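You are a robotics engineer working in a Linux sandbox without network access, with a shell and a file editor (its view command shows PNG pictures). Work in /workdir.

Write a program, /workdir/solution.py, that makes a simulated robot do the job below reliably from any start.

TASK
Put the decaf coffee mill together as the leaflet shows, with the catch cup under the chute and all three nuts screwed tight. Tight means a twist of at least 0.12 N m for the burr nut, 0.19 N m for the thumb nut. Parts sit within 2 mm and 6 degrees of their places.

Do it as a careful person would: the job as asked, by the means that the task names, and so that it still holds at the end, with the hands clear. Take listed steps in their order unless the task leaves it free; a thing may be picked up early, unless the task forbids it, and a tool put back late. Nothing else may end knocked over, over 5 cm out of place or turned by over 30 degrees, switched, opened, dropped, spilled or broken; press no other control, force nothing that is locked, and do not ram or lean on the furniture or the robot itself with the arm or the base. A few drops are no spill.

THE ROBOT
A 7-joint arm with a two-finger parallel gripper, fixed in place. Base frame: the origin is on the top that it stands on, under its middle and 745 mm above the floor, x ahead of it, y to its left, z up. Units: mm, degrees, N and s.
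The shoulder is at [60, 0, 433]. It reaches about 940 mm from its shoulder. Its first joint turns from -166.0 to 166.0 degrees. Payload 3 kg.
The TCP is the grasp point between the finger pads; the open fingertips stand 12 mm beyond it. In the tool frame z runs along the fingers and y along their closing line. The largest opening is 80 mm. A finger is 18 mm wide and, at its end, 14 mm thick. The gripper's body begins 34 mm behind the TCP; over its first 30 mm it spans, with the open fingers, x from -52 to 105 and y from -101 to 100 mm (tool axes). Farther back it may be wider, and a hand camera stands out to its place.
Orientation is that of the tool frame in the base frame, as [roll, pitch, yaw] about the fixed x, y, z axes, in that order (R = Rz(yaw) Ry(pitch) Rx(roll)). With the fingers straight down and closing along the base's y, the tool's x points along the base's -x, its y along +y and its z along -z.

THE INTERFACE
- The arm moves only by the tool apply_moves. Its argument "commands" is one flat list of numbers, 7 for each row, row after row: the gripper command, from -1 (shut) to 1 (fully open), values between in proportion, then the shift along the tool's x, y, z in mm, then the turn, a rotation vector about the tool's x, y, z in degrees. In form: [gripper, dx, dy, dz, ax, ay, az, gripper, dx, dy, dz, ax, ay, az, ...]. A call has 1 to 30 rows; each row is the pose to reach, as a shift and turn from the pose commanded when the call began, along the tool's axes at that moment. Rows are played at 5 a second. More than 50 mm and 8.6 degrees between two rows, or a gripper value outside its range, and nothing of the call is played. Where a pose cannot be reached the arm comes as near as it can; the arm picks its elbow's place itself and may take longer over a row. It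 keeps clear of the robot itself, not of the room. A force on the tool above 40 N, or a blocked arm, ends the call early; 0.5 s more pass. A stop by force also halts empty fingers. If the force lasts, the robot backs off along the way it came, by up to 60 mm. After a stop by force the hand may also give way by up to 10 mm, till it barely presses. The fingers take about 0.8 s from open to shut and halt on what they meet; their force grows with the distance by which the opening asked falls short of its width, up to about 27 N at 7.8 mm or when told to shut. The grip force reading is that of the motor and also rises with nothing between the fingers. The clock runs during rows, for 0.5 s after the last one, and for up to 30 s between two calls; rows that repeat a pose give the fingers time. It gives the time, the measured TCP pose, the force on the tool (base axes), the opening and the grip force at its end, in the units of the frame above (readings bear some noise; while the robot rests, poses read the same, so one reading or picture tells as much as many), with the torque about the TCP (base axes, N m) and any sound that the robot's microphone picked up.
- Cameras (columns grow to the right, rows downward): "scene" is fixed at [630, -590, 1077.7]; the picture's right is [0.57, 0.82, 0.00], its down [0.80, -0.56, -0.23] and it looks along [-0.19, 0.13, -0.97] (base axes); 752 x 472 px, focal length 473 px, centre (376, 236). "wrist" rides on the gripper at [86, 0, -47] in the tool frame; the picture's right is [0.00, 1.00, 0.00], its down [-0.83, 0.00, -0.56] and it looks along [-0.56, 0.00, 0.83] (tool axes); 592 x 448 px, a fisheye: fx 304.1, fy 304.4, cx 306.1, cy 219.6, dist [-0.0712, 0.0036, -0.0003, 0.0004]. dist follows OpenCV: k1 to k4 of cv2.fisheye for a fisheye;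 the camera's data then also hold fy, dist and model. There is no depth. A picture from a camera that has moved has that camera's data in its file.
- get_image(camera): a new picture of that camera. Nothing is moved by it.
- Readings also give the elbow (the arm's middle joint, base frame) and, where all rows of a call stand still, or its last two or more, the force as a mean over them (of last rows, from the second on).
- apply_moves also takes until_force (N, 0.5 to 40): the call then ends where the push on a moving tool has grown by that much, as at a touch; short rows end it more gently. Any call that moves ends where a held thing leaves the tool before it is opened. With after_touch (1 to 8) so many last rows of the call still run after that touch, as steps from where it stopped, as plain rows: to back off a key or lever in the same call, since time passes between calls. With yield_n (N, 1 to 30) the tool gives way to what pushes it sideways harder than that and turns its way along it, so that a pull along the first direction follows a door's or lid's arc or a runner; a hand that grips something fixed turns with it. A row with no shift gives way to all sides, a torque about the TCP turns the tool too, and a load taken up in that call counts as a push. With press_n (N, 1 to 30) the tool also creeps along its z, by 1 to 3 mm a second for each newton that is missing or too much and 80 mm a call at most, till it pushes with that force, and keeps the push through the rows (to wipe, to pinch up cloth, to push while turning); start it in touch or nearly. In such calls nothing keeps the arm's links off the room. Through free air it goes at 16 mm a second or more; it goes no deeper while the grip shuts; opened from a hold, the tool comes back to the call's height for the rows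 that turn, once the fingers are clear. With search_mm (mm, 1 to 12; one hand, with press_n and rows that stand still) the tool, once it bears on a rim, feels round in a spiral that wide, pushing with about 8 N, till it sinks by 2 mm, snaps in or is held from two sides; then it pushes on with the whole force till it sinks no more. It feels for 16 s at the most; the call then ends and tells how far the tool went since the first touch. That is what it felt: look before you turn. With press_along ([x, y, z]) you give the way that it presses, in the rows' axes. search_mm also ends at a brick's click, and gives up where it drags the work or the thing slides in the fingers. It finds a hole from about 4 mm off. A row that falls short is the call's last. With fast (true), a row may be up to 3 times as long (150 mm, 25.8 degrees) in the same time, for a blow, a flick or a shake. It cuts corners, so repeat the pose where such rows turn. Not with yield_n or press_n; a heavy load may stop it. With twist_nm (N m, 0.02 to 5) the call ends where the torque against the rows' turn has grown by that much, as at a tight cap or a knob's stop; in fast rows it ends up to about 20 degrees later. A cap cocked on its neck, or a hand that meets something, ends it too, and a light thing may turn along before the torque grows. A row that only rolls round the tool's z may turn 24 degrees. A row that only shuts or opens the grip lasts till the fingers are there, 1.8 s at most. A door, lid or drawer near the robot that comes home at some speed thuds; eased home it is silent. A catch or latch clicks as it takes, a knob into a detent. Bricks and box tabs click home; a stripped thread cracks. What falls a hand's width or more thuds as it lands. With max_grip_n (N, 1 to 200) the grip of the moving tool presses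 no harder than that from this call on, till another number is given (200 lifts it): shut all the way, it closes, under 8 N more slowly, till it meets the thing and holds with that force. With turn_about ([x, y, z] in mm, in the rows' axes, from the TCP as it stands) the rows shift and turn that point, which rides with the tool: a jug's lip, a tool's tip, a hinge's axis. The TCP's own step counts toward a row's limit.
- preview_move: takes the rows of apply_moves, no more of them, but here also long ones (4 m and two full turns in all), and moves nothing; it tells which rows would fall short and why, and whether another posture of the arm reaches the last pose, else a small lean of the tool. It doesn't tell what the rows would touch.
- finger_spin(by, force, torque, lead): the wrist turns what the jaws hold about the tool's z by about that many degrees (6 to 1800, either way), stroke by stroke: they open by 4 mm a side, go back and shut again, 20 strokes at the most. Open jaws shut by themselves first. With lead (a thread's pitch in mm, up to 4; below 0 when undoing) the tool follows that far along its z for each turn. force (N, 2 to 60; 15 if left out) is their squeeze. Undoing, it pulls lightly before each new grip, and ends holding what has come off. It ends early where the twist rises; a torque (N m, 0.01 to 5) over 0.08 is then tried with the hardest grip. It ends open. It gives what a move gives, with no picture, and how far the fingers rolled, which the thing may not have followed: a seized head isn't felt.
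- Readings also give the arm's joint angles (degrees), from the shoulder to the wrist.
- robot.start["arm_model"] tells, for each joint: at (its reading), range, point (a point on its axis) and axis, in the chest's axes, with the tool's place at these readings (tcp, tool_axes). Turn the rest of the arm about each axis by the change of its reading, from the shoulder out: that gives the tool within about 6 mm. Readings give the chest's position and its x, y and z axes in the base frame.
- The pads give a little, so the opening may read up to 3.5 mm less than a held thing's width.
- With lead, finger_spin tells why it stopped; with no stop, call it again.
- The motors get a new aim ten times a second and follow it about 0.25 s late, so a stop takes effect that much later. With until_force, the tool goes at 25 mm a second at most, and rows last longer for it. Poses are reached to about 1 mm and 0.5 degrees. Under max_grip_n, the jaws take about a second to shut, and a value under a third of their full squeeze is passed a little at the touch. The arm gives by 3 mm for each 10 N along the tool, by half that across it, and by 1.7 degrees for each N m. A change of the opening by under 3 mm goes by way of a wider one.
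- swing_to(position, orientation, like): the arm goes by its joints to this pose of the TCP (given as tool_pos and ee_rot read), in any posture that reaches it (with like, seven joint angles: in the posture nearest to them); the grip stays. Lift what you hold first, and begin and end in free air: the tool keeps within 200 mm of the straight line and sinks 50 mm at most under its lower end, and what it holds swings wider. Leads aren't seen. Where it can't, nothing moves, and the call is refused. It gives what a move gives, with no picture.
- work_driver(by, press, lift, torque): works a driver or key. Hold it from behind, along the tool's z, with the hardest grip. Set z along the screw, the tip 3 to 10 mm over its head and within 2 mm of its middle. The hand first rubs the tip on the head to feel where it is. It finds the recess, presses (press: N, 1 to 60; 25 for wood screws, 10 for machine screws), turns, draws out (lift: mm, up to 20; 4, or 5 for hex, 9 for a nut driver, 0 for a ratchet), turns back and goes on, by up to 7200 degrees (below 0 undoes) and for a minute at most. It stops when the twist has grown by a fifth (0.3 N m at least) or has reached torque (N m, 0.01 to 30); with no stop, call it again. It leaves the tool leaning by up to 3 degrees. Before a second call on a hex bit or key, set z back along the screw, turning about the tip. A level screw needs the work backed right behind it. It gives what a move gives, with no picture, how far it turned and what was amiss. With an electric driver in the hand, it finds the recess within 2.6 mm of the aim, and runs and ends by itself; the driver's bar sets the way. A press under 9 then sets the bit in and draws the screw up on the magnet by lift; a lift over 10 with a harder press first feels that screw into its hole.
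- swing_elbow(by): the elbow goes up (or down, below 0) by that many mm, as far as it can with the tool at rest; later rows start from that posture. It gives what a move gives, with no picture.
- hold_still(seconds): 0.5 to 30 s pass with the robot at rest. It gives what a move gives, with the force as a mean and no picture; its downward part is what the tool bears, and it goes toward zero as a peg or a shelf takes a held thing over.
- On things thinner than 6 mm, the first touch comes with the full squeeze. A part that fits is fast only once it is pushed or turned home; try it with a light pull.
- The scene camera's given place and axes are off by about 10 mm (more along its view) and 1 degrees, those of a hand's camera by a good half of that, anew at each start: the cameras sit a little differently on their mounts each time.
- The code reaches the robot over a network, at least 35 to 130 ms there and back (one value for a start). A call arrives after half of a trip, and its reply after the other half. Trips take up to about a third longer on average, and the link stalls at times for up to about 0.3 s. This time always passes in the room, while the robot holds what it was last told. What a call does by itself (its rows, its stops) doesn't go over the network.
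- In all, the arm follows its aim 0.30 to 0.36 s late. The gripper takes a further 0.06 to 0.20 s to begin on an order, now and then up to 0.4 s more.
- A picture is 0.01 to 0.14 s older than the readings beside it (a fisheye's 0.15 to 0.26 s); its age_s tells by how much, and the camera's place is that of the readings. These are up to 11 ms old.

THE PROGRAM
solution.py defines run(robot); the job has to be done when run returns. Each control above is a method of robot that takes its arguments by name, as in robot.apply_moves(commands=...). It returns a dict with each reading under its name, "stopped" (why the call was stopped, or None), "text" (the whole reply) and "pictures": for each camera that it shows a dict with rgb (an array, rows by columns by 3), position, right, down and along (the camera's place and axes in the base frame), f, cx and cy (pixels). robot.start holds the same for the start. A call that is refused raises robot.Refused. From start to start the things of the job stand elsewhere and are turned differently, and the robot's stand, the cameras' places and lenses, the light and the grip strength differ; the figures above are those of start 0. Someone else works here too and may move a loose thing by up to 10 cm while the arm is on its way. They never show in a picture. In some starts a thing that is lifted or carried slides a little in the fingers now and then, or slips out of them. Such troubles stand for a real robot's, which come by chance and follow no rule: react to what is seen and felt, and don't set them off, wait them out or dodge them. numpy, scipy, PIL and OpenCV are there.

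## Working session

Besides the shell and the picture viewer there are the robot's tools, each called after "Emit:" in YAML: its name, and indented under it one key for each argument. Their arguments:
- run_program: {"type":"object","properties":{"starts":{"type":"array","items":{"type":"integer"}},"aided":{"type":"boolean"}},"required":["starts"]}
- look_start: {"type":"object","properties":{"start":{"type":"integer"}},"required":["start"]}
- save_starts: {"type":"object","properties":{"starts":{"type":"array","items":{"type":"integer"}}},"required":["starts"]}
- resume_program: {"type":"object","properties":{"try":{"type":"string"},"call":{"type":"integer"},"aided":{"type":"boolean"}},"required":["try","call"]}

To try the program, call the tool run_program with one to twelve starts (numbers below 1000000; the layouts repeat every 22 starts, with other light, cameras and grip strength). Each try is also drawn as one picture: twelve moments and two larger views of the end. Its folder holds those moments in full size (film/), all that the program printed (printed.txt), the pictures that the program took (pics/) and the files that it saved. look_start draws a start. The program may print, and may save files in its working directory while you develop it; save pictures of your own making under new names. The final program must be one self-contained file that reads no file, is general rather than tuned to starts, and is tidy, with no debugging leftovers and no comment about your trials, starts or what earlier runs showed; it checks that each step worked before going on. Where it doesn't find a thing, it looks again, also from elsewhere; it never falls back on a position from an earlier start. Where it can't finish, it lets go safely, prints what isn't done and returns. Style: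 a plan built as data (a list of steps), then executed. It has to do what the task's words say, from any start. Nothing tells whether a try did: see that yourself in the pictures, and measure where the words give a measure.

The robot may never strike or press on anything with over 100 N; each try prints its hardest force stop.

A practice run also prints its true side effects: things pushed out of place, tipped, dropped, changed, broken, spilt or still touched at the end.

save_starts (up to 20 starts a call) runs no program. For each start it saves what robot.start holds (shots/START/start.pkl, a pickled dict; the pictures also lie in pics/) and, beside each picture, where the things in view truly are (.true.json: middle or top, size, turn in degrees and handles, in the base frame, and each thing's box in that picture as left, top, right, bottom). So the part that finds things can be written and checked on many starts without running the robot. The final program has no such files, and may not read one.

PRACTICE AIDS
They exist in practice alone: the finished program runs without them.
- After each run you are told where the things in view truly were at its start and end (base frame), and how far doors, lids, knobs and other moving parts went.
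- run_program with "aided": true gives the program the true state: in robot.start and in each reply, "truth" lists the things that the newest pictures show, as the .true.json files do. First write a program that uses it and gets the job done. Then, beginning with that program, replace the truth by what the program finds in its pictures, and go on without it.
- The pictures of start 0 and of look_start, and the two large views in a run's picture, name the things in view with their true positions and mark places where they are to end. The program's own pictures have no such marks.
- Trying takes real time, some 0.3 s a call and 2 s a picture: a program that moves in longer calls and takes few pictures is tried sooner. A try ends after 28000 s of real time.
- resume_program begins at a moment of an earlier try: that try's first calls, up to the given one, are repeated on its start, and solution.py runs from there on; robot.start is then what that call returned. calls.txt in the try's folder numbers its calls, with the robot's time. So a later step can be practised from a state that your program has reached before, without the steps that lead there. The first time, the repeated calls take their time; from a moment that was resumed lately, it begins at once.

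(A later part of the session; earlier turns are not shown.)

Emit:
run_program:
  starts: [154,155,156,157,158,159,160,161,162,163,164]

```text
start 154: the program ran to its end; ended at 2277 s after 838 calls; force stops 0; side effects: none; picture: runs/046_start154/film.png
truly, at the start (base frame, mm): catch cup middle [485.0, -657.0, 38.0], turned 161.0 degrees; sweeper wheel middle [476.0, -523.0, 16.0], turned 22.0 degrees; cone burr middle [475.0, -254.0, 17.0], turned -123.0 degrees; burr chamber middle [315.0, -744.0, 24.0], turned 27.0 degrees; ring burr middle [193.0, -542.0, 23.0], turned 11.0 degrees; bridge plate middle [235.0, -210.0, 28.0], turned 90.0 degrees; spring middle [330.0, -118.0, 35.0], turned -18.0 degrees; spring middle [299.0, -282.0, 35.0], turned 64.0 degrees; hopper middle [245.0, -90.0, 52.0], turned 90.0 degrees; hopper lid middle [366.0, -48.0, 28.0], turned -134.0 degrees; burr nut middle [419.0, -372.0, 20.0], turned 147.0 degrees; thumb nut middle [443.0, -181.0, 19.0], turned 149.0 degrees; thumb nut middle [145.0, -371.0, 7.0], turned 4.0 degrees; mill base middle [276.0, -375.0, 100.0], turned 90.0 degrees; blue parts board middle [315.0, -375.0, 14.0], turned 90.0 degrees
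truly, at the end (base frame, mm): catch cup middle [315.0, -375.0, 58.0], turned -17.0 degrees; burr chamber middle [262.0, -374.0, 136.0], turned 89.0 degrees; ring burr middle [245.0, -374.0, 155.0], turned 26.0 degrees; bridge plate middle [245.0, -375.0, 170.0], turned 89.0 degrees; hopper middle [244.0, -375.0, 206.0], turned 74.0 degrees; hopper lid middle [244.0, -375.0, 254.0], turned 150.0 degrees; thumb nut middle [245.0, -331.0, 181.0], turned 57.0 degrees; thumb nut middle [244.0, -419.0, 180.0], turned 16.0 degrees; mill base middle [275.0, -375.0, 100.0], turned 90.0 degrees; blue parts board middle [315.0, -375.0, 14.0], turned 90.0 degrees; coffee mill leaflet middle [-14.0, -544.0, 133.0], turned 84.0 degrees
Done: set the catch cup into its ring
Done: slide the sweeper wheel onto the shaft
Done: slide the cone burr onto the shaft
Done: screw the burr nut onto the shaft
Done: set the burr chamber on, its chute over the cup
Done: set the ring burr into the chamber
Done: slide a spring onto the left post
Done: slide a spring onto the right post
Trouble: the held thing left the tool
Trouble: the bridge plate did not come along
Done: slide the bridge plate onto both posts
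Done: screw a thumb nut onto the left post
Done: screw a thumb nut onto the right post
Done: set the hopper into the bridge plate
Done: put the lid on the hopper

start 155: the program ran to its end; ended at 1910 s after 715 calls; force stops 0; side effects: none; picture: runs/046_start155/film.png
truly, at the start (base frame, mm): catch cup middle [628.0, -126.0, 43.0], turned -167.0 degrees; sweeper wheel middle [526.0, 51.0, 20.0], turned 159.0 degrees; cone burr middle [527.0, -218.0, 22.0], turned -17.0 degrees; burr chamber middle [716.0, -33.0, 23.0], turned -141.0 degrees; ring burr middle [732.0, -308.0, 19.0], turned 171.0 degrees; bridge plate middle [315.0, 18.0, 28.0], turned 135.0 degrees; spring middle [588.0, -58.0, 35.0], turned 102.0 degrees; spring middle [258.0, -57.0, 23.0], turned -177.0 degrees; hopper middle [237.0, 246.0, 40.0], turned 154.0 degrees; hopper lid middle [397.0, 212.0, 28.0], turned -84.0 degrees; burr nut middle [791.0, -256.0, 8.0], turned -144.0 degrees; thumb nut middle [489.0, 102.0, 19.0], turned -46.0 degrees; thumb nut middle [419.0, 18.0, 19.0], turned 139.0 degrees; mill base middle [460.0, -70.0, 100.0], turned 135.0 degrees; coffee mill leaflet middle [367.0, -355.0, 133.0], turned 145.0 degrees; blue parts board middle [488.0, -42.0, 14.0], turned 135.0 degrees
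truly, at the end (base frame, mm): catch cup middle [489.0, -40.0, 58.0], turned -123.0 degrees; burr chamber middle [450.0, -79.0, 136.0], turned 134.0 degrees; ring burr middle [437.0, -91.0, 155.0], turned 17.0 degrees; bridge plate middle [438.0, -90.0, 170.0], turned 135.0 degrees; spring middle [469.0, -122.0, 143.0], turned 105.0 degrees; hopper middle [438.0, -91.0, 206.0], turned 79.0 degrees; hopper lid middle [438.0, -91.0, 254.0], turned -158.0 degrees; thumb nut middle [406.0, -60.0, 181.0], turned -150.0 degrees; thumb nut middle [468.0, -122.0, 181.0], turned -134.0 degrees; mill base middle [459.0, -69.0, 100.0], turned 135.0 degrees; blue parts board middle [488.0, -42.0, 14.0], turned 135.0 degrees; coffee mill leaflet middle [367.0, -355.0, 133.0], turned 145.0 degrees
Done: set the catch cup into its ring
Done: slide the sweeper wheel onto the shaft
Done: slide the cone burr onto the shaft
Done: screw the burr nut onto the shaft
Done: set the burr chamber on, its chute over the cup
Done: set the ring burr into the chamber
Done: slide a spring onto the left post
Done: slide a spring onto the right post
Done: slide the bridge plate onto both posts
Done: screw a thumb nut onto the left post
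Done: screw a thumb nut onto the right post
Done: set the hopper into the bridge plate
Done: put the lid on the hopper

start 156: the program ran to its end; ended at 1830 s after 738 calls; force stops 0; side effects: none; picture: runs/046_start156/film.png
truly, at the start (base frame, mm): catch cup middle [588.0, -238.0, 43.0], turned 70.0 degrees; sweeper wheel middle [397.0, -126.0, 20.0], turned 135.0 degrees; cone burr middle [586.0, -9.0, 22.0], turned -112.0 degrees; burr chamber middle [679.0, -48.0, 28.0], turned 61.0 degrees; ring burr middle [475.0, -156.0, 23.0], turned 85.0 degrees; bridge plate middle [244.0, 88.0, 28.0], turned 135.0 degrees; spring middle [218.0, 238.0, 35.0], turned 179.0 degrees; spring middle [278.0, 346.0, 35.0], turned 124.0 degrees; hopper middle [360.0, 145.0, 52.0], turned -105.0 degrees; hopper lid middle [206.0, 329.0, 24.0], turned 44.0 degrees; burr nut middle [462.0, 108.0, 20.0], turned -173.0 degrees; thumb nut middle [544.0, 55.0, 19.0], turned 72.0 degrees; thumb nut middle [447.0, 177.0, 19.0], turned 39.0 degrees; coffee mill leaflet middle [337.0, -368.0, 133.0], turned 151.0 degrees; mill base middle [390.0, 1.0, 100.0], turned 135.0 degrees; blue parts board middle [417.0, 28.0, 14.0], turned 135.0 degrees
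truly, at the end (base frame, mm): catch cup middle [419.0, 30.0, 58.0], turned 147.0 degrees; burr chamber middle [381.0, -8.0, 136.0], turned 135.0 degrees; bridge plate middle [369.0, -20.0, 170.0], turned 135.0 degrees; hopper middle [369.0, -20.0, 206.0], turned -147.0 degrees; hopper lid middle [368.0, -20.0, 254.0], turned 89.0 degrees; thumb nut middle [399.0, -52.0, 181.0], turned -64.0 degrees; thumb nut middle [337.0, 10.0, 181.0], turned 42.0 degrees; mill base middle [390.0, 1.0, 100.0], turned 135.0 degrees; blue parts board middle [417.0, 28.0, 14.0], turned 135.0 degrees; coffee mill leaflet middle [337.0, -368.0, 133.0], turned 151.0 degrees
Done: set the catch cup into its ring
Done: slide the sweeper wheel onto the shaft
Done: slide the cone burr onto the shaft
Done: screw the burr nut onto the shaft
Done: set the burr chamber on, its chute over the cup
Trouble: the ring burr is no longer where it was
Done: set the ring burr into the chamber
Done: slide a spring onto the left post
Done: slide a spring onto the right post
Done: slide the bridge plate onto both posts
Done: screw a thumb nut onto the left post
Done: screw a thumb nut onto the right post
Done: set the hopper into the bridge plate
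Done: put the lid on the hopper

start 157: the program ran to its end; ended at 2104 s after 1029 calls; force stops 0; side effects: none; picture: runs/046_start157/film.png
truly, at the start (base frame, mm): catch cup middle [488.0, -148.0, 43.0], turned -113.0 degrees; sweeper wheel middle [603.0, 117.0, 20.0], turned 173.0 degrees; cone burr middle [710.0, 50.0, 10.0], turned 45.0 degrees; burr chamber middle [627.0, -181.0, 28.0], turned 18.0 degrees; ring burr middle [764.0, -29.0, 20.0], turned 57.0 degrees; bridge plate middle [244.0, 159.0, 28.0], turned 135.0 degrees; spring middle [353.0, -40.0, 35.0], turned 95.0 degrees; spring middle [403.0, 358.0, 7.0], turned 131.0 degrees; hopper middle [486.0, 230.0, 52.0], turned 79.0 degrees; hopper lid middle [339.0, 245.0, 28.0], turned -137.0 degrees; burr nut middle [651.0, -61.0, 20.0], turned -145.0 degrees; thumb nut middle [199.0, 268.0, 19.0], turned -43.0 degrees; thumb nut middle [148.0, 304.0, 19.0], turned 114.0 degrees; mill base middle [390.0, 72.0, 100.0], turned 135.0 degrees; blue parts board middle [417.0, 99.0, 14.0], turned 135.0 degrees
truly, at the end (base frame, mm): catch cup middle [420.0, 98.0, 58.0], turned 125.0 degrees; cone burr middle [367.0, 48.0, 152.0], turned -45.0 degrees; burr chamber middle [380.0, 59.0, 136.0], turned 134.0 degrees; ring burr middle [368.0, 47.0, 155.0], turned -137.0 degrees; bridge plate middle [244.0, 159.0, 28.0], turned 135.0 degrees; spring middle [353.0, -40.0, 35.0], turned 95.0 degrees; spring middle [403.0, 358.0, 7.0], turned 131.0 degrees; hopper middle [486.0, 230.0, 52.0], turned 79.0 degrees; hopper lid middle [339.0, 245.0, 28.0], turned -137.0 degrees; burr nut middle [367.0, 48.0, 170.0], turned -88.0 degrees; thumb nut middle [198.0, 268.0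, 19.0], turned -43.0 degrees; thumb nut middle [148.0, 304.0, 19.0], turned 114.0 degrees; mill base middle [389.0, 70.0, 100.0], turned 134.0 degrees; blue parts board middle [417.0, 99.0, 14.0], turned 135.0 degrees
Trouble: the catch cup slipped out of the fingers
Done: set the catch cup into its ring
Done: slide the sweeper wheel onto the shaft
Done: slide the cone burr onto the shaft
Done: screw the burr nut onto the shaft
Done: set the burr chamber on, its chute over the cup
Stopped: the ring burr was not found
Not done: set the ring burr into the chamber
Not done: slide a spring onto the left post
Not done: slide a spring onto the right post
Not done: slide the bridge plate onto both posts
Not done: screw a thumb nut onto the left post
Not done: screw a thumb nut onto the right post
Not done: set the hopper into the bridge plate
Not done: put the lid on the hopper

start 158: the program ran to its end; ended at 1924 s after 771 calls; force stops 0; side effects: none; picture: runs/046_start158/film.png
truly, at the start (base frame, mm): catch cup middle [769.0, -3.0, 37.0], turned 31.0 degrees; sweeper wheel middle [662.0, 34.0, 20.0], turned 78.0 degrees; cone burr middle [607.0, -151.0, 22.0], turned -163.0 degrees; burr chamber middle [712.0, -101.0, 28.0], turned 135.0 degrees; ring burr middle [698.0, -276.0, 23.0], turned 27.0 degrees; bridge plate middle [350.0, 53.0, 28.0], turned 135.0 degrees; spring middle [514.0, 199.0, 35.0], turned -158.0 degrees; spring middle [467.0, 82.0, 35.0], turned -164.0 degrees; hopper middle [231.0, 236.0, 40.0], turned 173.0 degrees; hopper lid middle [359.0, 191.0, 28.0], turned 117.0 degrees; burr nut middle [832.0, -216.0, 8.0], turned -16.0 degrees; thumb nut middle [566.0, 134.0, 19.0], turned 106.0 degrees; thumb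 nut middle [409.0, 260.0, 19.0], turned -93.0 degrees
truly, at the end (base frame, mm): catch cup middle [526.0, -6.0, 58.0], turned -163.0 degrees; burr chamber middle [487.0, -45.0, 136.0], turned 135.0 degrees; ring burr middle [475.0, -57.0, 155.0], turned 176.0 degrees; bridge plate middle [476.0, -57.0, 170.0], turned -45.0 degrees; hopper middle [475.0, -57.0, 206.0], turned -83.0 degrees; hopper lid middle [475.0, -57.0, 254.0], turned -3.0 degrees; thumb nut middle [444.0, -26.0, 181.0], turned -137.0 degrees; thumb nut middle [506.0, -88.0, 181.0], turned 161.0 degrees; mill base middle [497.0, -35.0, 100.0], turned 135.0 degrees; blue parts board middle [524.0, -7.0, 14.0], turned 135.0 degrees; coffee mill leaflet middle [481.0, -427.0, 133.0], turned 142.0 degrees
Done: set the catch cup into its ring
Trouble: the sweeper wheel slipped out of the fingers
Done: slide the sweeper wheel onto the shaft
Done: slide the cone burr onto the shaft
Trouble: the burr nut is no longer where it was
Done: screw the burr nut onto the shaft
Done: set the burr chamber on, its chute over the cup
Done: set the ring burr into the chamber
Done: slide a spring onto the left post
Done: slide a spring onto the right post
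Done: slide the bridge plate onto both posts
Done: screw a thumb nut onto the left post
Done: screw a thumb nut onto the right post
Done: set the hopper into the bridge plate
Done: put the lid on the hopper

start 159: the program ran to its end; ended at 1949 s after 774 calls; force stops 0; side effects: none; picture: runs/046_start159/film.png
truly, at the start (base frame, mm): catch cup middle [758.0, -297.0, 26.0], turned -136.0 degrees; sweeper wheel middle [508.0, 113.0, 20.0], turned 76.0 degrees; cone burr middle [467.0, -193.0, 22.0], turned -103.0 degrees; burr chamber middle [685.0, -110.0, 28.0], turned 101.0 degrees; ring burr middle [632.0, 60.0, 13.0], turned -76.0 degrees; bridge plate middle [279.0, 53.0, 28.0], turned 135.0 degrees; spring middle [373.0, 248.0, 35.0], turned -175.0 degrees; spring middle [621.0, -29.0, 35.0], turned -53.0 degrees; hopper middle [284.0, 209.0, 52.0], turned -5.0 degrees; hopper lid middle [200.0, 273.0, 18.0], turned -99.0 degrees; burr nut middle [529.0, -232.0, 20.0], turned -101.0 degrees; thumb nut middle [440.0, 258.0, 7.0], turned -153.0 degrees; thumb nut middle [573.0, 0.0, 19.0], turned -151.0 degrees; coffee mill leaflet middle [386.0, -385.0, 133.0], turned 149.0 degrees; mill base middle [425.0, -34.0, 100.0], turned 135.0 degrees; blue parts board middle [453.0, -7.0, 14.0], turned 135.0 degrees
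truly, at the end (base frame, mm): catch cup middle [455.0, -6.0, 58.0], turned 118.0 degrees; burr chamber middle [417.0, -44.0, 136.0], turned 134.0 degrees; bridge plate middle [404.0, -56.0, 170.0], turned 135.0 degrees; hopper middle [404.0, -57.0, 206.0], turned -65.0 degrees; hopper lid middle [404.0, -57.0, 254.0], turned -39.0 degrees; thumb nut middle [373.0, -26.0, 181.0], turned -125.0 degrees; thumb nut middle [435.0, -88.0, 181.0], turned 115.0 degrees; mill base middle [426.0, -35.0, 100.0], turned 135.0 degrees; blue parts board middle [453.0, -7.0, 14.0], turned 135.0 degrees; coffee mill leaflet middle [386.0, -385.0, 133.0], turned 149.0 degrees
Done: set the catch cup into its ring
Done: slide the sweeper wheel onto the shaft
Done: slide the cone burr onto the shaft
Done: screw the burr nut onto the shaft
Done: set the burr chamber on, its chute over the cup
Done: set the ring burr into the chamber
Done: slide a spring onto the left post
Done: slide a spring onto the right post
Done: slide the bridge plate onto both posts
Done: screw a thumb nut onto the left post
Done: screw a thumb nut onto the right post
Done: set the hopper into the bridge plate
Done: put the lid on the hopper

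start 160: the program ran to its end; ended at 2522 s after 1048 calls; force stops 0; side effects: none; picture: runs/046_start160/film.png
truly, at the start (base frame, mm): catch cup middle [551.0, -132.0, 43.0], turned 111.0 degrees; sweeper wheel middle [806.0, -124.0, 20.0], turned 34.0 degrees; cone burr middle [373.0, 122.0, 22.0], turned -18.0 degrees; burr chamber middle [731.0, 30.0, 22.0], turned 53.0 degrees; ring burr middle [727.0, -222.0, 23.0], turned 20.0 degrees; bridge plate middle [315.0, 88.0, 28.0], turned 135.0 degrees; spring middle [448.0, 129.0, 35.0], turned -40.0 degrees; spring middle [632.0, 116.0, 23.0], turned -178.0 degrees; hopper middle [435.0, 228.0, 52.0], turned 124.0 degrees; hopper lid middle [309.0, 308.0, 28.0], turned 118.0 degrees; burr nut middle [591.0, 197.0, 8.0], turned -23.0 degrees; thumb nut middle [508.0, 177.0, 19.0], turned -148.0 degrees; thumb nut middle [662.0, 81.0, 10.0], turned 56.0 degrees; mill base middle [460.0, 1.0, 100.0], turned 135.0 degrees; blue parts board middle [488.0, 28.0, 14.0], turned 135.0 degrees
truly, at the end (base frame, mm): catch cup middle [490.0, 29.0, 58.0], turned 155.0 degrees; burr chamber middle [451.0, -9.0, 136.0], turned 135.0 degrees; ring burr middle [438.0, -21.0, 155.0], turned -15.0 degrees; bridge plate middle [439.0, -21.0, 170.0], turned -45.0 degrees; hopper middle [438.0, -21.0, 206.0], turned 80.0 degrees; hopper lid middle [438.0, -21.0, 254.0], turned -61.0 degrees; thumb nut middle [469.0, -53.0, 181.0], turned 153.0 degrees; thumb nut middle [408.0, 10.0, 181.0], turned -122.0 degrees; mill base middle [461.0, 1.0, 100.0], turned 135.0 degrees; blue parts board middle [488.0, 28.0, 14.0], turned 135.0 degrees; coffee mill leaflet middle [367.0, -299.0,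 133.0], turned 135.0 degrees
Done: set the catch cup into its ring
Done: slide the sweeper wheel onto the shaft
Done: slide the cone burr onto the shaft
Trouble: the burr nut slipped out of the fingers
Done: screw the burr nut onto the shaft
Trouble: the held thing left the tool
Trouble: the held thing left the tool
Done: set the burr chamber on, its chute over the cup
Trouble: the held thing left the tool
Done: set the ring burr into the chamber
Trouble: the spring does not go down to its seat
Done: slide a spring onto the left post
Done: slide a spring onto the right post
Done: slide the bridge plate onto both posts
Done: screw a thumb nut onto the left post
Done: screw a thumb nut onto the right post
Done: set the hopper into the bridge plate
Done: put the lid on the hopper

start 161: the program ran to its end; ended at 1917 s after 772 calls; force stops 0; side effects: none; picture: runs/046_start161/film.png
truly, at the start (base frame, mm): catch cup middle [731.0, 348.0, 43.0], turned -142.0 degrees; sweeper wheel middle [521.0, 481.0, 15.0], turned -73.0 degrees; cone burr middle [307.0, 441.0, 22.0], turned 80.0 degrees; burr chamber middle [625.0, 383.0, 28.0], turned 180.0 degrees; ring burr middle [695.0, 253.0, 23.0], turned 167.0 degrees; bridge plate middle [260.0, 235.0, 28.0], turned 180.0 degrees; spring middle [391.0, 457.0, 35.0], turned -94.0 degrees; spring middle [304.0, 488.0, 23.0], turned -125.0 degrees; hopper middle [275.0, 141.0, 41.0], turned 14.0 degrees; hopper lid middle [197.0, 405.0, 28.0], turned -5.0 degrees; burr nut middle [652.0, 183.0, 20.0], turned 165.0 degrees; thumb nut middle [62.0, 323.0, 7.0], turned -49.0 degrees; thumb nut middle [360.0, 153.0, 10.0], turned -153.0 degrees; mill base middle [425.0, 276.0, 100.0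], turned 180.0 degrees; blue parts board middle [425.0, 315.0, 14.0], turned 180.0 degrees
truly, at the end (base frame, mm): catch cup middle [426.0, 318.0, 58.0], turned 83.0 degrees; burr chamber middle [426.0, 262.0, 136.0], turned -180.0 degrees; ring burr middle [426.0, 245.0, 155.0], turned -40.0 degrees; bridge plate middle [426.0, 246.0, 170.0], turned 0.0 degrees; hopper middle [426.0, 245.0, 206.0], turned -4.0 degrees; hopper lid middle [425.0, 245.0, 254.0], turned -79.0 degrees; thumb nut middle [381.0, 245.0, 181.0], turned 52.0 degrees; thumb nut middle [469.0, 245.0, 181.0], turned -39.0 degrees; mill base middle [425.0, 276.0, 100.0], turned 180.0 degrees; blue parts board middle [425.0, 315.0, 14.0], turned 180.0 degrees; coffee mill leaflet middle [675.0, 25.0, 133.0], turned -175.0 degrees
Done: set the catch cup into its ring
Done: slide the sweeper wheel onto the shaft
Done: slide the cone burr onto the shaft
Done: screw the burr nut onto the shaft
Done: set the burr chamber on, its chute over the cup
Done: set the ring burr into the chamber
Done: slide a spring onto the left post
Done: slide a spring onto the right post
Trouble: the held thing left the tool
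Done: slide the bridge plate onto both posts
Done: screw a thumb nut onto the left post
Done: screw a thumb nut onto the right post
Done: set the hopper into the bridge plate
Done: put the lid on the hopper

start 162: the program ran to its end; ended at 2652 s after 923 calls; force stops 0; side effects: none; picture: runs/046_start162/film.png
truly, at the start (base frame, mm): catch cup middle [576.0, -217.0, 43.0], turned -55.0 degrees; sweeper wheel middle [467.0, -139.0, 20.0], turned -106.0 degrees; cone burr middle [431.0, -22.0, 22.0], turned -39.0 degrees; burr chamber middle [598.0, -58.0, 28.0], turned 151.0 degrees; ring burr middle [666.0, -181.0, 13.0], turned -57.0 degrees; bridge plate middle [209.0, 124.0, 28.0], turned 135.0 degrees; spring middle [367.0, 250.0, 35.0], turned 149.0 degrees; spring middle [508.0, 162.0, 23.0], turned 144.0 degrees; hopper middle [146.0, 257.0, 52.0], turned 118.0 degrees; hopper lid middle [243.0, 378.0, 28.0], turned 19.0 degrees; burr nut middle [317.0, 165.0, 20.0], turned 2.0 degrees; thumb nut middle [179.0, 22.0, 7.0], turned -101.0 degrees; thumb nut middle [472.0, 123.0, 19.0], turned -81.0 degrees; mill base middle [354.0, 36.0, 100.0], turned 135.0 degrees; blue parts board middle [382.0, 64.0, 14.0], turned 135.0 degrees
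truly, at the end (base frame, mm): catch cup middle [383.0, 66.0, 58.0], turned 3.0 degrees; burr chamber middle [345.0, 28.0, 136.0], turned 135.0 degrees; ring burr middle [333.0, 16.0, 155.0], turned 147.0 degrees; bridge plate middle [332.0, 16.0, 170.0], turned 135.0 degrees; spring middle [301.0, 45.0, 143.0], turned -134.0 degrees; hopper middle [332.0, 15.0, 206.0], turned 43.0 degrees; hopper lid middle [333.0, 15.0, 254.0], turned -42.0 degrees; thumb nut middle [363.0, -17.0, 180.0], turned -82.0 degrees; thumb nut middle [301.0, 46.0, 181.0], turned 66.0 degrees; mill base middle [354.0, 36.0, 100.0], turned 135.0 degrees; blue parts board middle [382.0, 64.0, 14.0], turned 135.0 degrees
Trouble: the hand met something on its way to the thumb nut
Trouble: the hand met something on its way to the thumb nut
Done: set the catch cup into its ring
Done: slide the sweeper wheel onto the shaft
Done: slide the cone burr onto the shaft
Done: screw the burr nut onto the shaft
Done: set the burr chamber on, its chute over the cup
Done: set the ring burr into the chamber
Done: slide a spring onto the left post
Done: slide a spring onto the right post
Done: slide the bridge plate onto both posts
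Done: screw a thumb nut onto the left post
Done: screw a thumb nut onto the right post
Done: set the hopper into the bridge plate
Done: put the lid on the hopper

start 163: the program ran to its end; ended at 1800 s after 695 calls; force stops 0; side effects: none; picture: runs/046_start163/film.png
truly, at the start (base frame, mm): catch cup middle [589.0, -292.0, 43.0], turned 145.0 degrees; sweeper wheel middle [526.0, 126.0, 20.0], turned 147.0 degrees; cone burr middle [670.0, -18.0, 22.0], turned 121.0 degrees; burr chamber middle [657.0, -222.0, 28.0], turned 52.0 degrees; ring burr middle [813.0, -245.0, 13.0], turned 150.0 degrees; bridge plate middle [315.0, 18.0, 28.0], turned 135.0 degrees; spring middle [586.0, -46.0, 35.0], turned 172.0 degrees; spring middle [342.0, -122.0, 23.0], turned 137.0 degrees; hopper middle [430.0, 150.0, 52.0], turned 63.0 degrees; hopper lid middle [288.0, 231.0, 28.0], turned 47.0 degrees; burr nut middle [753.0, -100.0, 20.0], turned -129.0 degrees; thumb nut middle [484.0, -202.0, 19.0], turned -66.0 degrees; thumb nut middle [487.0, 196.0, 7.0], turned -135.0 degrees; mill base middle [460.0, -70.0, 100.0], turned 135.0 degrees; coffee mill leaflet middle [400.0, -435.0, 133.0], turned 115.0 degrees; blue parts board middle [488.0, -42.0, 14.0], turned 135.0 degrees
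truly, at the end (base frame, mm): catch cup middle [488.0, -42.0, 58.0], turned -155.0 degrees; burr chamber middle [450.0, -79.0, 136.0], turned 134.0 degrees; ring burr middle [438.0, -92.0, 155.0], turned -19.0 degrees; bridge plate middle [438.0, -91.0, 170.0], turned 135.0 degrees; spring middle [469.0, -122.0, 143.0], turned -132.0 degrees; hopper middle [439.0, -92.0, 206.0], turned 63.0 degrees; hopper lid middle [438.0, -92.0, 254.0], turned -13.0 degrees; thumb nut middle [469.0, -123.0, 180.0], turned 150.0 degrees; thumb nut middle [407.0, -60.0, 181.0], turned 68.0 degrees; mill base middle [460.0, -70.0, 100.0], turned 135.0 degrees; blue parts board middle [488.0, -42.0, 14.0], turned 135.0 degrees
Done: set the catch cup into its ring
Done: slide the sweeper wheel onto the shaft
Done: slide the cone burr onto the shaft
Done: screw the burr nut onto the shaft
Done: set the burr chamber on, its chute over the cup
Done: set the ring burr into the chamber
Done: slide a spring onto the left post
Done: slide a spring onto the right post
Done: slide the bridge plate onto both posts
Done: screw a thumb nut onto the left post
Done: screw a thumb nut onto the right post
Done: set the hopper into the bridge plate
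Done: put the lid on the hopper

start 164: the program ran to its end; ended at 2380 s after 1154 calls; force stops 0; side effects: mill thumb2 on the floor; picture: runs/046_start164/film.png
truly, at the start (base frame, mm): catch cup middle [805.0, -193.0, 31.0], turned -22.0 degrees; sweeper wheel middle [648.0, 106.0, 14.0], turned -62.0 degrees; cone burr middle [583.0, 67.0, 22.0], turned 149.0 degrees; burr chamber middle [687.0, -16.0, 28.0], turned 56.0 degrees; ring burr middle [600.0, -247.0, 23.0], turned -86.0 degrees; bridge plate middle [315.0, 89.0, 28.0], turned 135.0 degrees; spring middle [463.0, -156.0, 35.0], turned 124.0 degrees; spring middle [425.0, 203.0, 35.0], turned -158.0 degrees; hopper middle [237.0, 180.0, 52.0], turned 135.0 degrees; hopper lid middle [411.0, 305.0, 28.0], turned -78.0 degrees; burr nut middle [680.0, -102.0, 20.0], turned -83.0 degrees; thumb nut middle [246.0, 317.0, 7.0], turned -176.0 degrees; thumb nut middle [573.0, 174.0, 10.0], turned -145.0 degrees; mill base middle [460.0, 1.0, 100.0], turned 135.0 degrees; blue parts board middle [488.0, 28.0, 14.0], turned 135.0 degrees
truly, at the end (base frame, mm): catch cup middle [489.0, 29.0, 58.0], turned -153.0 degrees; burr chamber middle [451.0, -9.0, 136.0], turned 136.0 degrees; ring burr middle [439.0, -22.0, 155.0], turned 2.0 degrees; bridge plate middle [439.0, -21.0, 170.0], turned -45.0 degrees; hopper middle [237.0, 180.0, 52.0], turned 135.0 degrees; hopper lid middle [411.0, 305.0, 28.0], turned -78.0 degrees; burr nut middle [438.0, -22.0, 170.0], turned 94.0 degrees; thumb nut middle [469.0, -53.0, 181.0], turned -176.0 degrees; thumb nut middle [215.0, 485.0, -733.0], turned -40.0 degrees; mill base middle [460.0, 0.0, 100.0], turned 135.0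 degrees; blue parts board middle [488.0, 28.0, 14.0], turned 135.0 degrees
Done: set the catch cup into its ring
Done: slide the sweeper wheel onto the shaft
Done: slide the cone burr onto the shaft
Done: screw the burr nut onto the shaft
Done: set the burr chamber on, its chute over the cup
Trouble: the ring burr slipped out of the fingers
Trouble: the held thing left the tool
Done: set the ring burr into the chamber
Done: slide a spring onto the left post
Done: slide a spring onto the right post
Done: slide the bridge plate onto both posts
Done: screw a thumb nut onto the left post
Trouble: the held thing left the tool
Stopped: the thumb nut was not found
Not done: screw a thumb nut onto the right post
Not done: set the hopper into the bridge plate
Not done: put the lid on the hopper
```

```bash
cd /workdir; for s in 157 164; do echo == $s; head -3 runs/046_start$s/calls.txt; wc -l runs/046_start$s/calls.txt; ls runs/046_start$s/pics | wc -l; done; sed -n '/^class Finder/,$p' src/g_cell.py
```

```text
== 157
1 3.5 s swing_to
2 4.6 s hold_still
3 4.7 s get_image
1029 runs/046_start157/calls.txt
560
== 164
1 4.5 s swing_to
2 5.6 s hold_still
3 5.6 s get_image
1154 runs/046_start164/calls.txt
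596
class Finder:
    """Keeps track of the loose parts."""

    def __init__(self, workplace):
        self.workplace = workplace
        self.table = None
        self.last_seen = None        # where the latest part was when it was lost sight of

    def take_stock(self):
        views = self.workplace.find_fixtures() + self.workplace.survey()
        self.table = find_table(views, self.workplace.board)
        self.search(views, self.workplace.board[:3, 3], 520)

    def missing(self):
        kinds = list(STOCK)
        for part in self.workplace.loose + self.workplace.built:
            kinds.remove(part.kind)
        return kinds

    def search(self, views, centre, half):
        """Looks for the missing parts round a place, and closely at whatever else stands there."""
        workplace, board, mill = self.workplace, self.workplace.board, self.workplace.mill
        if not views:
            return
        x, y, _ = into(board, centre)
        area = (x - half, max(y - half, into(board, self.table.frame[:3, 3])[1]), 6), (x + half, min(y + half, 300), 96)
        ground = [Body(BOARD + PEGS + RESTS, board), Body(MILL[:2], mill)]
        covered = [body for body in workplace.screens() if body.frame is not board and body.frame is not mill]
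        places = raised_places(views, board, area, self.table, ground, covered + [Body(MILL[2:] + SWITCH, mill)])
        spots = [Spot(place, views, workplace.screens()) for place in places[:3 * len(self.missing()) + 5]]
        workplace.loose += identify(spots, self.missing(), SURE)
        for spot in spots:
            if self.missing() and not any(covers(part, spot.place) for part in workplace.loose):
                close = Spot(spot.place, workplace.look_round(spot.place, 170, 3, 30), workplace.screens())
                workplace.loose += identify([close], self.missing(), LIKELY)

    def examine(self, part):
        """Looks closely at a loose part and returns it as it lies now, or None if it is gone."""
        workplace, kind = self.workplace, part.kind
        views = workplace.look_round(part.middle, 120 + kind.reach, 3, 35, [part])
        workplace.loose.remove(part)
        self.last_seen = part.middle
        spot = Spot(part.middle, views, workplace.screens())
        if not spot.views:
            return None
        tries = [spot.settled(part), spot.settled(spot.slid(part.turned(turn(X, 180)), 3, 1))]
        tries[0].score += 0.05
        for tier in range(3):
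            if best_of(tries).score < SURE or not best_of(tries).rests_level():
                tries.append(spot.search(kind, likely_tilts(kind, tier), 16))
        found = best_of(tries)
        if found.score < (FAIR if found.middle[2] > DECK_TOP else LIKELY):
            return None
        workplace.loose.insert(0, found)
        return found

    def find(self, kind):
        """A loose part of that kind, freshly examined."""
        for _ in range(4):
            if kind in self.missing():
                self.recover()
            part = first(part for part in self.workplace.loose if part.kind is kind)
            found = part and self.examine(part)
            if found:
                return found
        raise Trouble(f"the {kind.name} was not found")

    def recover(self):
        """Looks for the missing parts near where one was last seen, then everywhere, and last on the mill."""
        workplace, by_the_mill = self.workplace, False
        if self.missing() and self.last_seen is not None:
            centre, self.last_seen = self.last_seen * (1, 1, 0) + 25 * Z, None
            by_the_mill = norm(into(workplace.mill, centre)) < 120
            self.search(workplace.look_round(centre, 250, 4, 25, workplace.screens()), centre, 150)
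        if self.missing():
            self.recount()
        if self.missing() and by_the_mill:
            self.search_mill()

    def search_mill(self):
        """Looks for the missing parts on top of the mill."""
        workplace = self.workplace
        top = max([DECK_TOP] + [part.frame[2, 3] + part.kind.height for part in workplace.built])
        places = carry(workplace.mill, lattice(around(POST_X, 22), (-15, 15), [top + 12]).reshape(-1, 3))
        views = workplace.look_round(places.mean(axis=0), 170, 4, 35, workplace.screens())
        spots = [Spot(place, views, workplace.screens()) for place in places]
        workplace.loose += identify(spots, self.missing(), FAIR, workplace.built)

    def recount(self):
        """Looks everywhere anew, and forgets the parts that are no longer where they were."""
        workplace = self.workplace
        views = workplace.survey(60)
        views += workplace.look_round(carry(workplace.mill, (0, 0, 40)), 330, 4, 35, workplace.screens())
        for part in list(workplace.loose):
            spot = Spot(part.middle, views, workplace.screens([part]))
            if spot.views and spot.settled(part).score < LIKELY:
                workplace.loose.remove(part)
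        self.search(views, workplace.board[:3, 3], 590)
```

View /workdir/runs/046_start157/film.png

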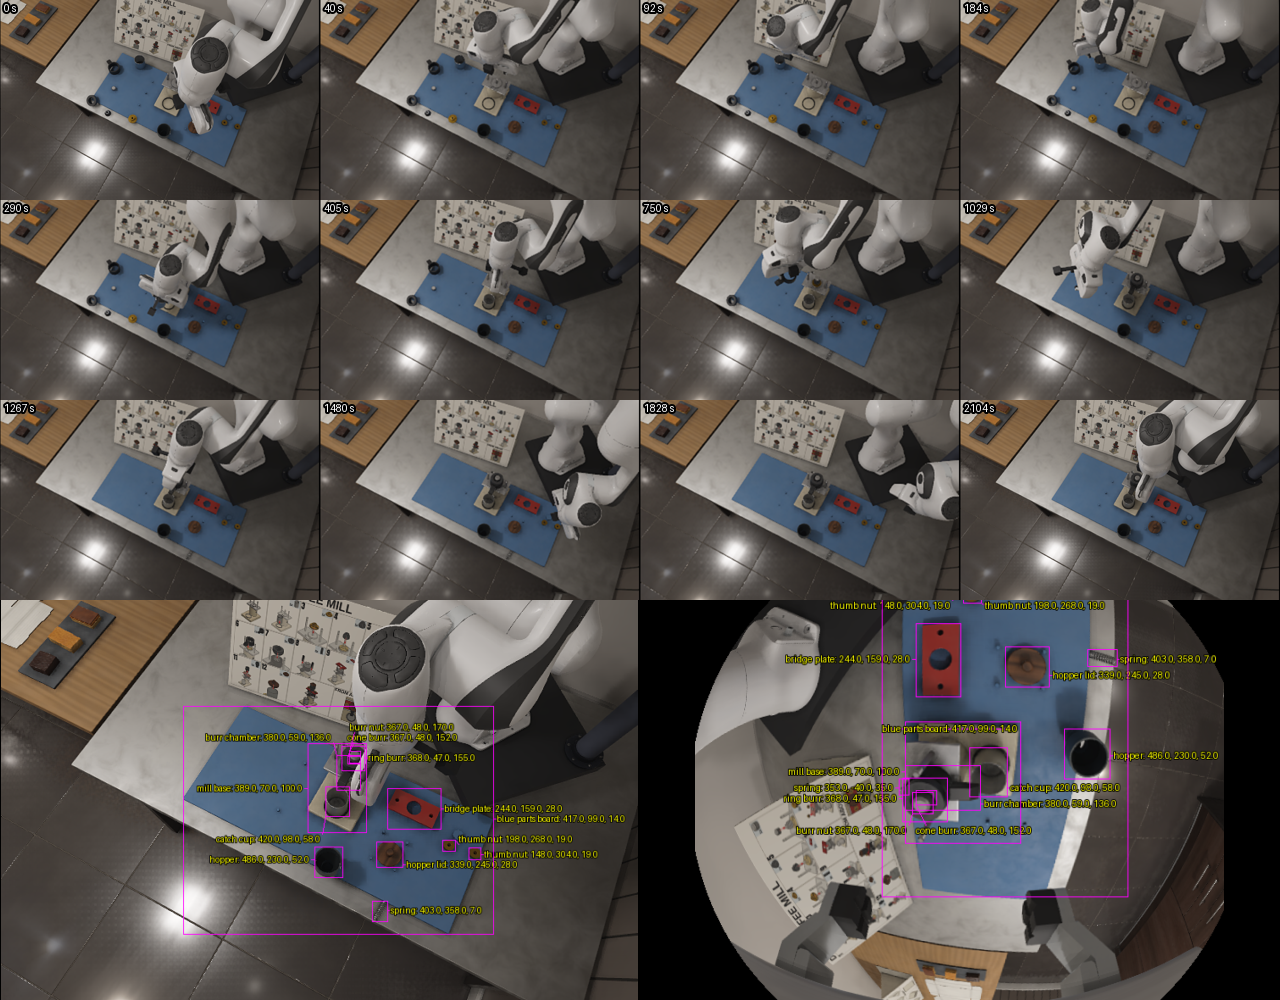

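```bash
cd /workdir && awk '{printf "%s:%s:%s ", $1, $2, substr($4,1,5)} NR%10==0{print ""}' runs/046_start157/calls.txt | sed -n 28,50p
```

```text
271:670.7:apply 272:672.0:apply 273:673.1:apply 274:674.7:apply 275:681.8:apply 276:683.1:apply 277:684.6:apply 278:687.2:swing 279:688.2:hold_ 280:688.3:get_i 
281:691.3:swing 282:692.4:hold_ 283:692.5:get_i 284:695.5:swing 285:696.5:hold_ 286:696.6:get_i 287:699.7:hold_ 288:699.7:get_i 289:702.8:swing 290:703.8:hold_ 
291:703.9:get_i 292:707.1:swing 293:708.1:hold_ 294:708.2:get_i 295:711.4:swing 296:712.4:hold_ 297:712.5:get_i 298:728.2:apply 299:730.3:swing 300:731.3:hold_ 
301:731.4:get_i 302:734.2:apply 303:736.0:apply 304:738.5:apply 305:739.5:hold_ 306:739.6:get_i 307:746.9:swing 308:748.5:swing 309:750.0:swing 310:751.6:swing 
311:752.7:hold_ 312:752.7:get_i 313:755.0:apply 314:761.3:apply 315:778.8:apply 316:779.8:apply 317:780.9:apply 318:782.2:apply 319:784.5:apply 320:785.6:hold_ 
321:785.7:get_i 322:788.4:swing 323:789.4:hold_ 324:789.5:get_i 325:791.9:swing 326:793.0:hold_ 327:793.1:get_i 328:795.9:swing 329:797.8:swing 330:798.9:hold_ 
331:798.9:get_i 332:802.5:swing 333:803.5:hold_ 334:803.6:get_i 335:807.1:swing 336:808.1:hold_ 337:808.2:get_i 338:811.6:swing 339:812.7:hold_ 340:812.8:get_i 
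341:824.3:apply 342:828.0:swing 343:829.1:hold_ 344:829.1:get_i 345:831.9:apply 346:833.7:apply 347:836.2:apply 348:837.2:hold_ 349:837.3:get_i 350:846.0:swing 
351:847.8:swing 352:849.7:swing 353:851.6:swing 354:853.0:swing 355:854.1:hold_ 356:854.1:get_i 357:856.1:apply 358:860.7:apply 359:866.8:apply 360:867.7:apply 
361:868.9:apply 362:870.2:apply 363:872.1:apply 364:873.2:hold_ 365:873.2:get_i 366:874.8:apply 367:877.3:swing 368:878.4:hold_ 369:878.5:get_i 370:880.6:swing 
371:882.1:swing 372:883.1:hold_ 373:883.2:get_i 374:886.6:swing 375:889.3:swing 376:890.4:hold_ 377:890.5:get_i 378:893.1:swing 379:894.6:swing 380:895.7:hold_ 
381:895.8:get_i 382:898.3:swing 383:900.1:swing 384:901.1:hold_ 385:901.2:get_i 386:905.0:swing 387:906.9:swing 388:908.0:hold_ 389:908.0:get_i 390:911.0:swing 
391:912.9:swing 392:914.0:hold_ 393:914.0:get_i 394:923.3:swing 395:925.3:swing 396:926.4:hold_ 397:926.5:get_i 398:930.0:swing 399:932.7:swing 400:933.7:hold_ 
401:933.8:get_i 402:935.9:swing 403:937.3:swing 404:938.3:hold_ 405:938.4:get_i 406:943.0:swing 407:944.1:hold_ 408:944.1:get_i 409:948.0:swing 410:949.0:hold_ 
411:949.1:get_i 412:952.8:swing 413:955.5:swing 414:956.6:hold_ 415:956.6:get_i 416:963.0:swing 417:964.8:swing 418:965.9:hold_ 419:966.0:get_i 420:968.3:swing 
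421:969.8:swing 422:970.9:hold_ 423:971.0:get_i 424:976.9:swing 425:978.0:hold_ 426:978.0:get_i 427:983.9:swing 428:985.0:hold_ 429:985.0:get_i 430:988.6:swing 
431:989.6:hold_ 432:989.7:get_i 433:992.5:swing 434:993.6:hold_ 435:993.6:get_i 436:996.0:swing 437:997.5:swing 438:998.6:hold_ 439:998.6:get_i 440:1005.4:swing 
441:1007.4:swing 442:1008.5:hold_ 443:1008.5:get_i 444:1015.1:swing 445:1017.9:swing 446:1019.3:swing 447:1020.4:hold_ 448:1020.4:get_i 449:1026.6:swing 450:1029.0:swing 
451:1031.3:swing 452:1032.4:hold_ 453:1032.5:get_i 454:1034.5:swing 455:1035.6:hold_ 456:1035.6:get_i 457:1038.8:swing 458:1039.9:hold_ 459:1039.9:get_i 460:1041.9:swing 
461:1042.9:hold_ 462:1043.0:get_i 463:1045.4:swing 464:1046.5:hold_ 465:1046.5:get_i 466:1048.7:swing 467:1049.8:hold_ 468:1049.8:get_i 469:1054.8:swing 470:1056.4:swing 
471:1057.5:hold_ 472:1057.5:get_i 473:1059.6:swing 474:1060.6:hold_ 475:1060.7:get_i 476:1062.7:swing 477:1063.8:hold_ 478:1063.9:get_i 479:1067.8:swing 480:1069.0:swing 
481:1070.0:hold_ 482:1070.1:get_i 483:1073.0:swing 484:1074.0:hold_ 485:1074.1:get_i 486:1076.7:swing 487:1077.7:hold_ 488:1077.8:get_i 489:1083.9:swing 490:1084.9:hold_ 
491:1085.0:get_i 492:1088.5:swing 493:1089.6:hold_ 494:1089.6:get_i 495:1110.1:swing 496:1112.4:swing 497:1113.5:hold_ 498:1113.5:get_i 499:1116.6:swing 500:1119.1:swing 
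```

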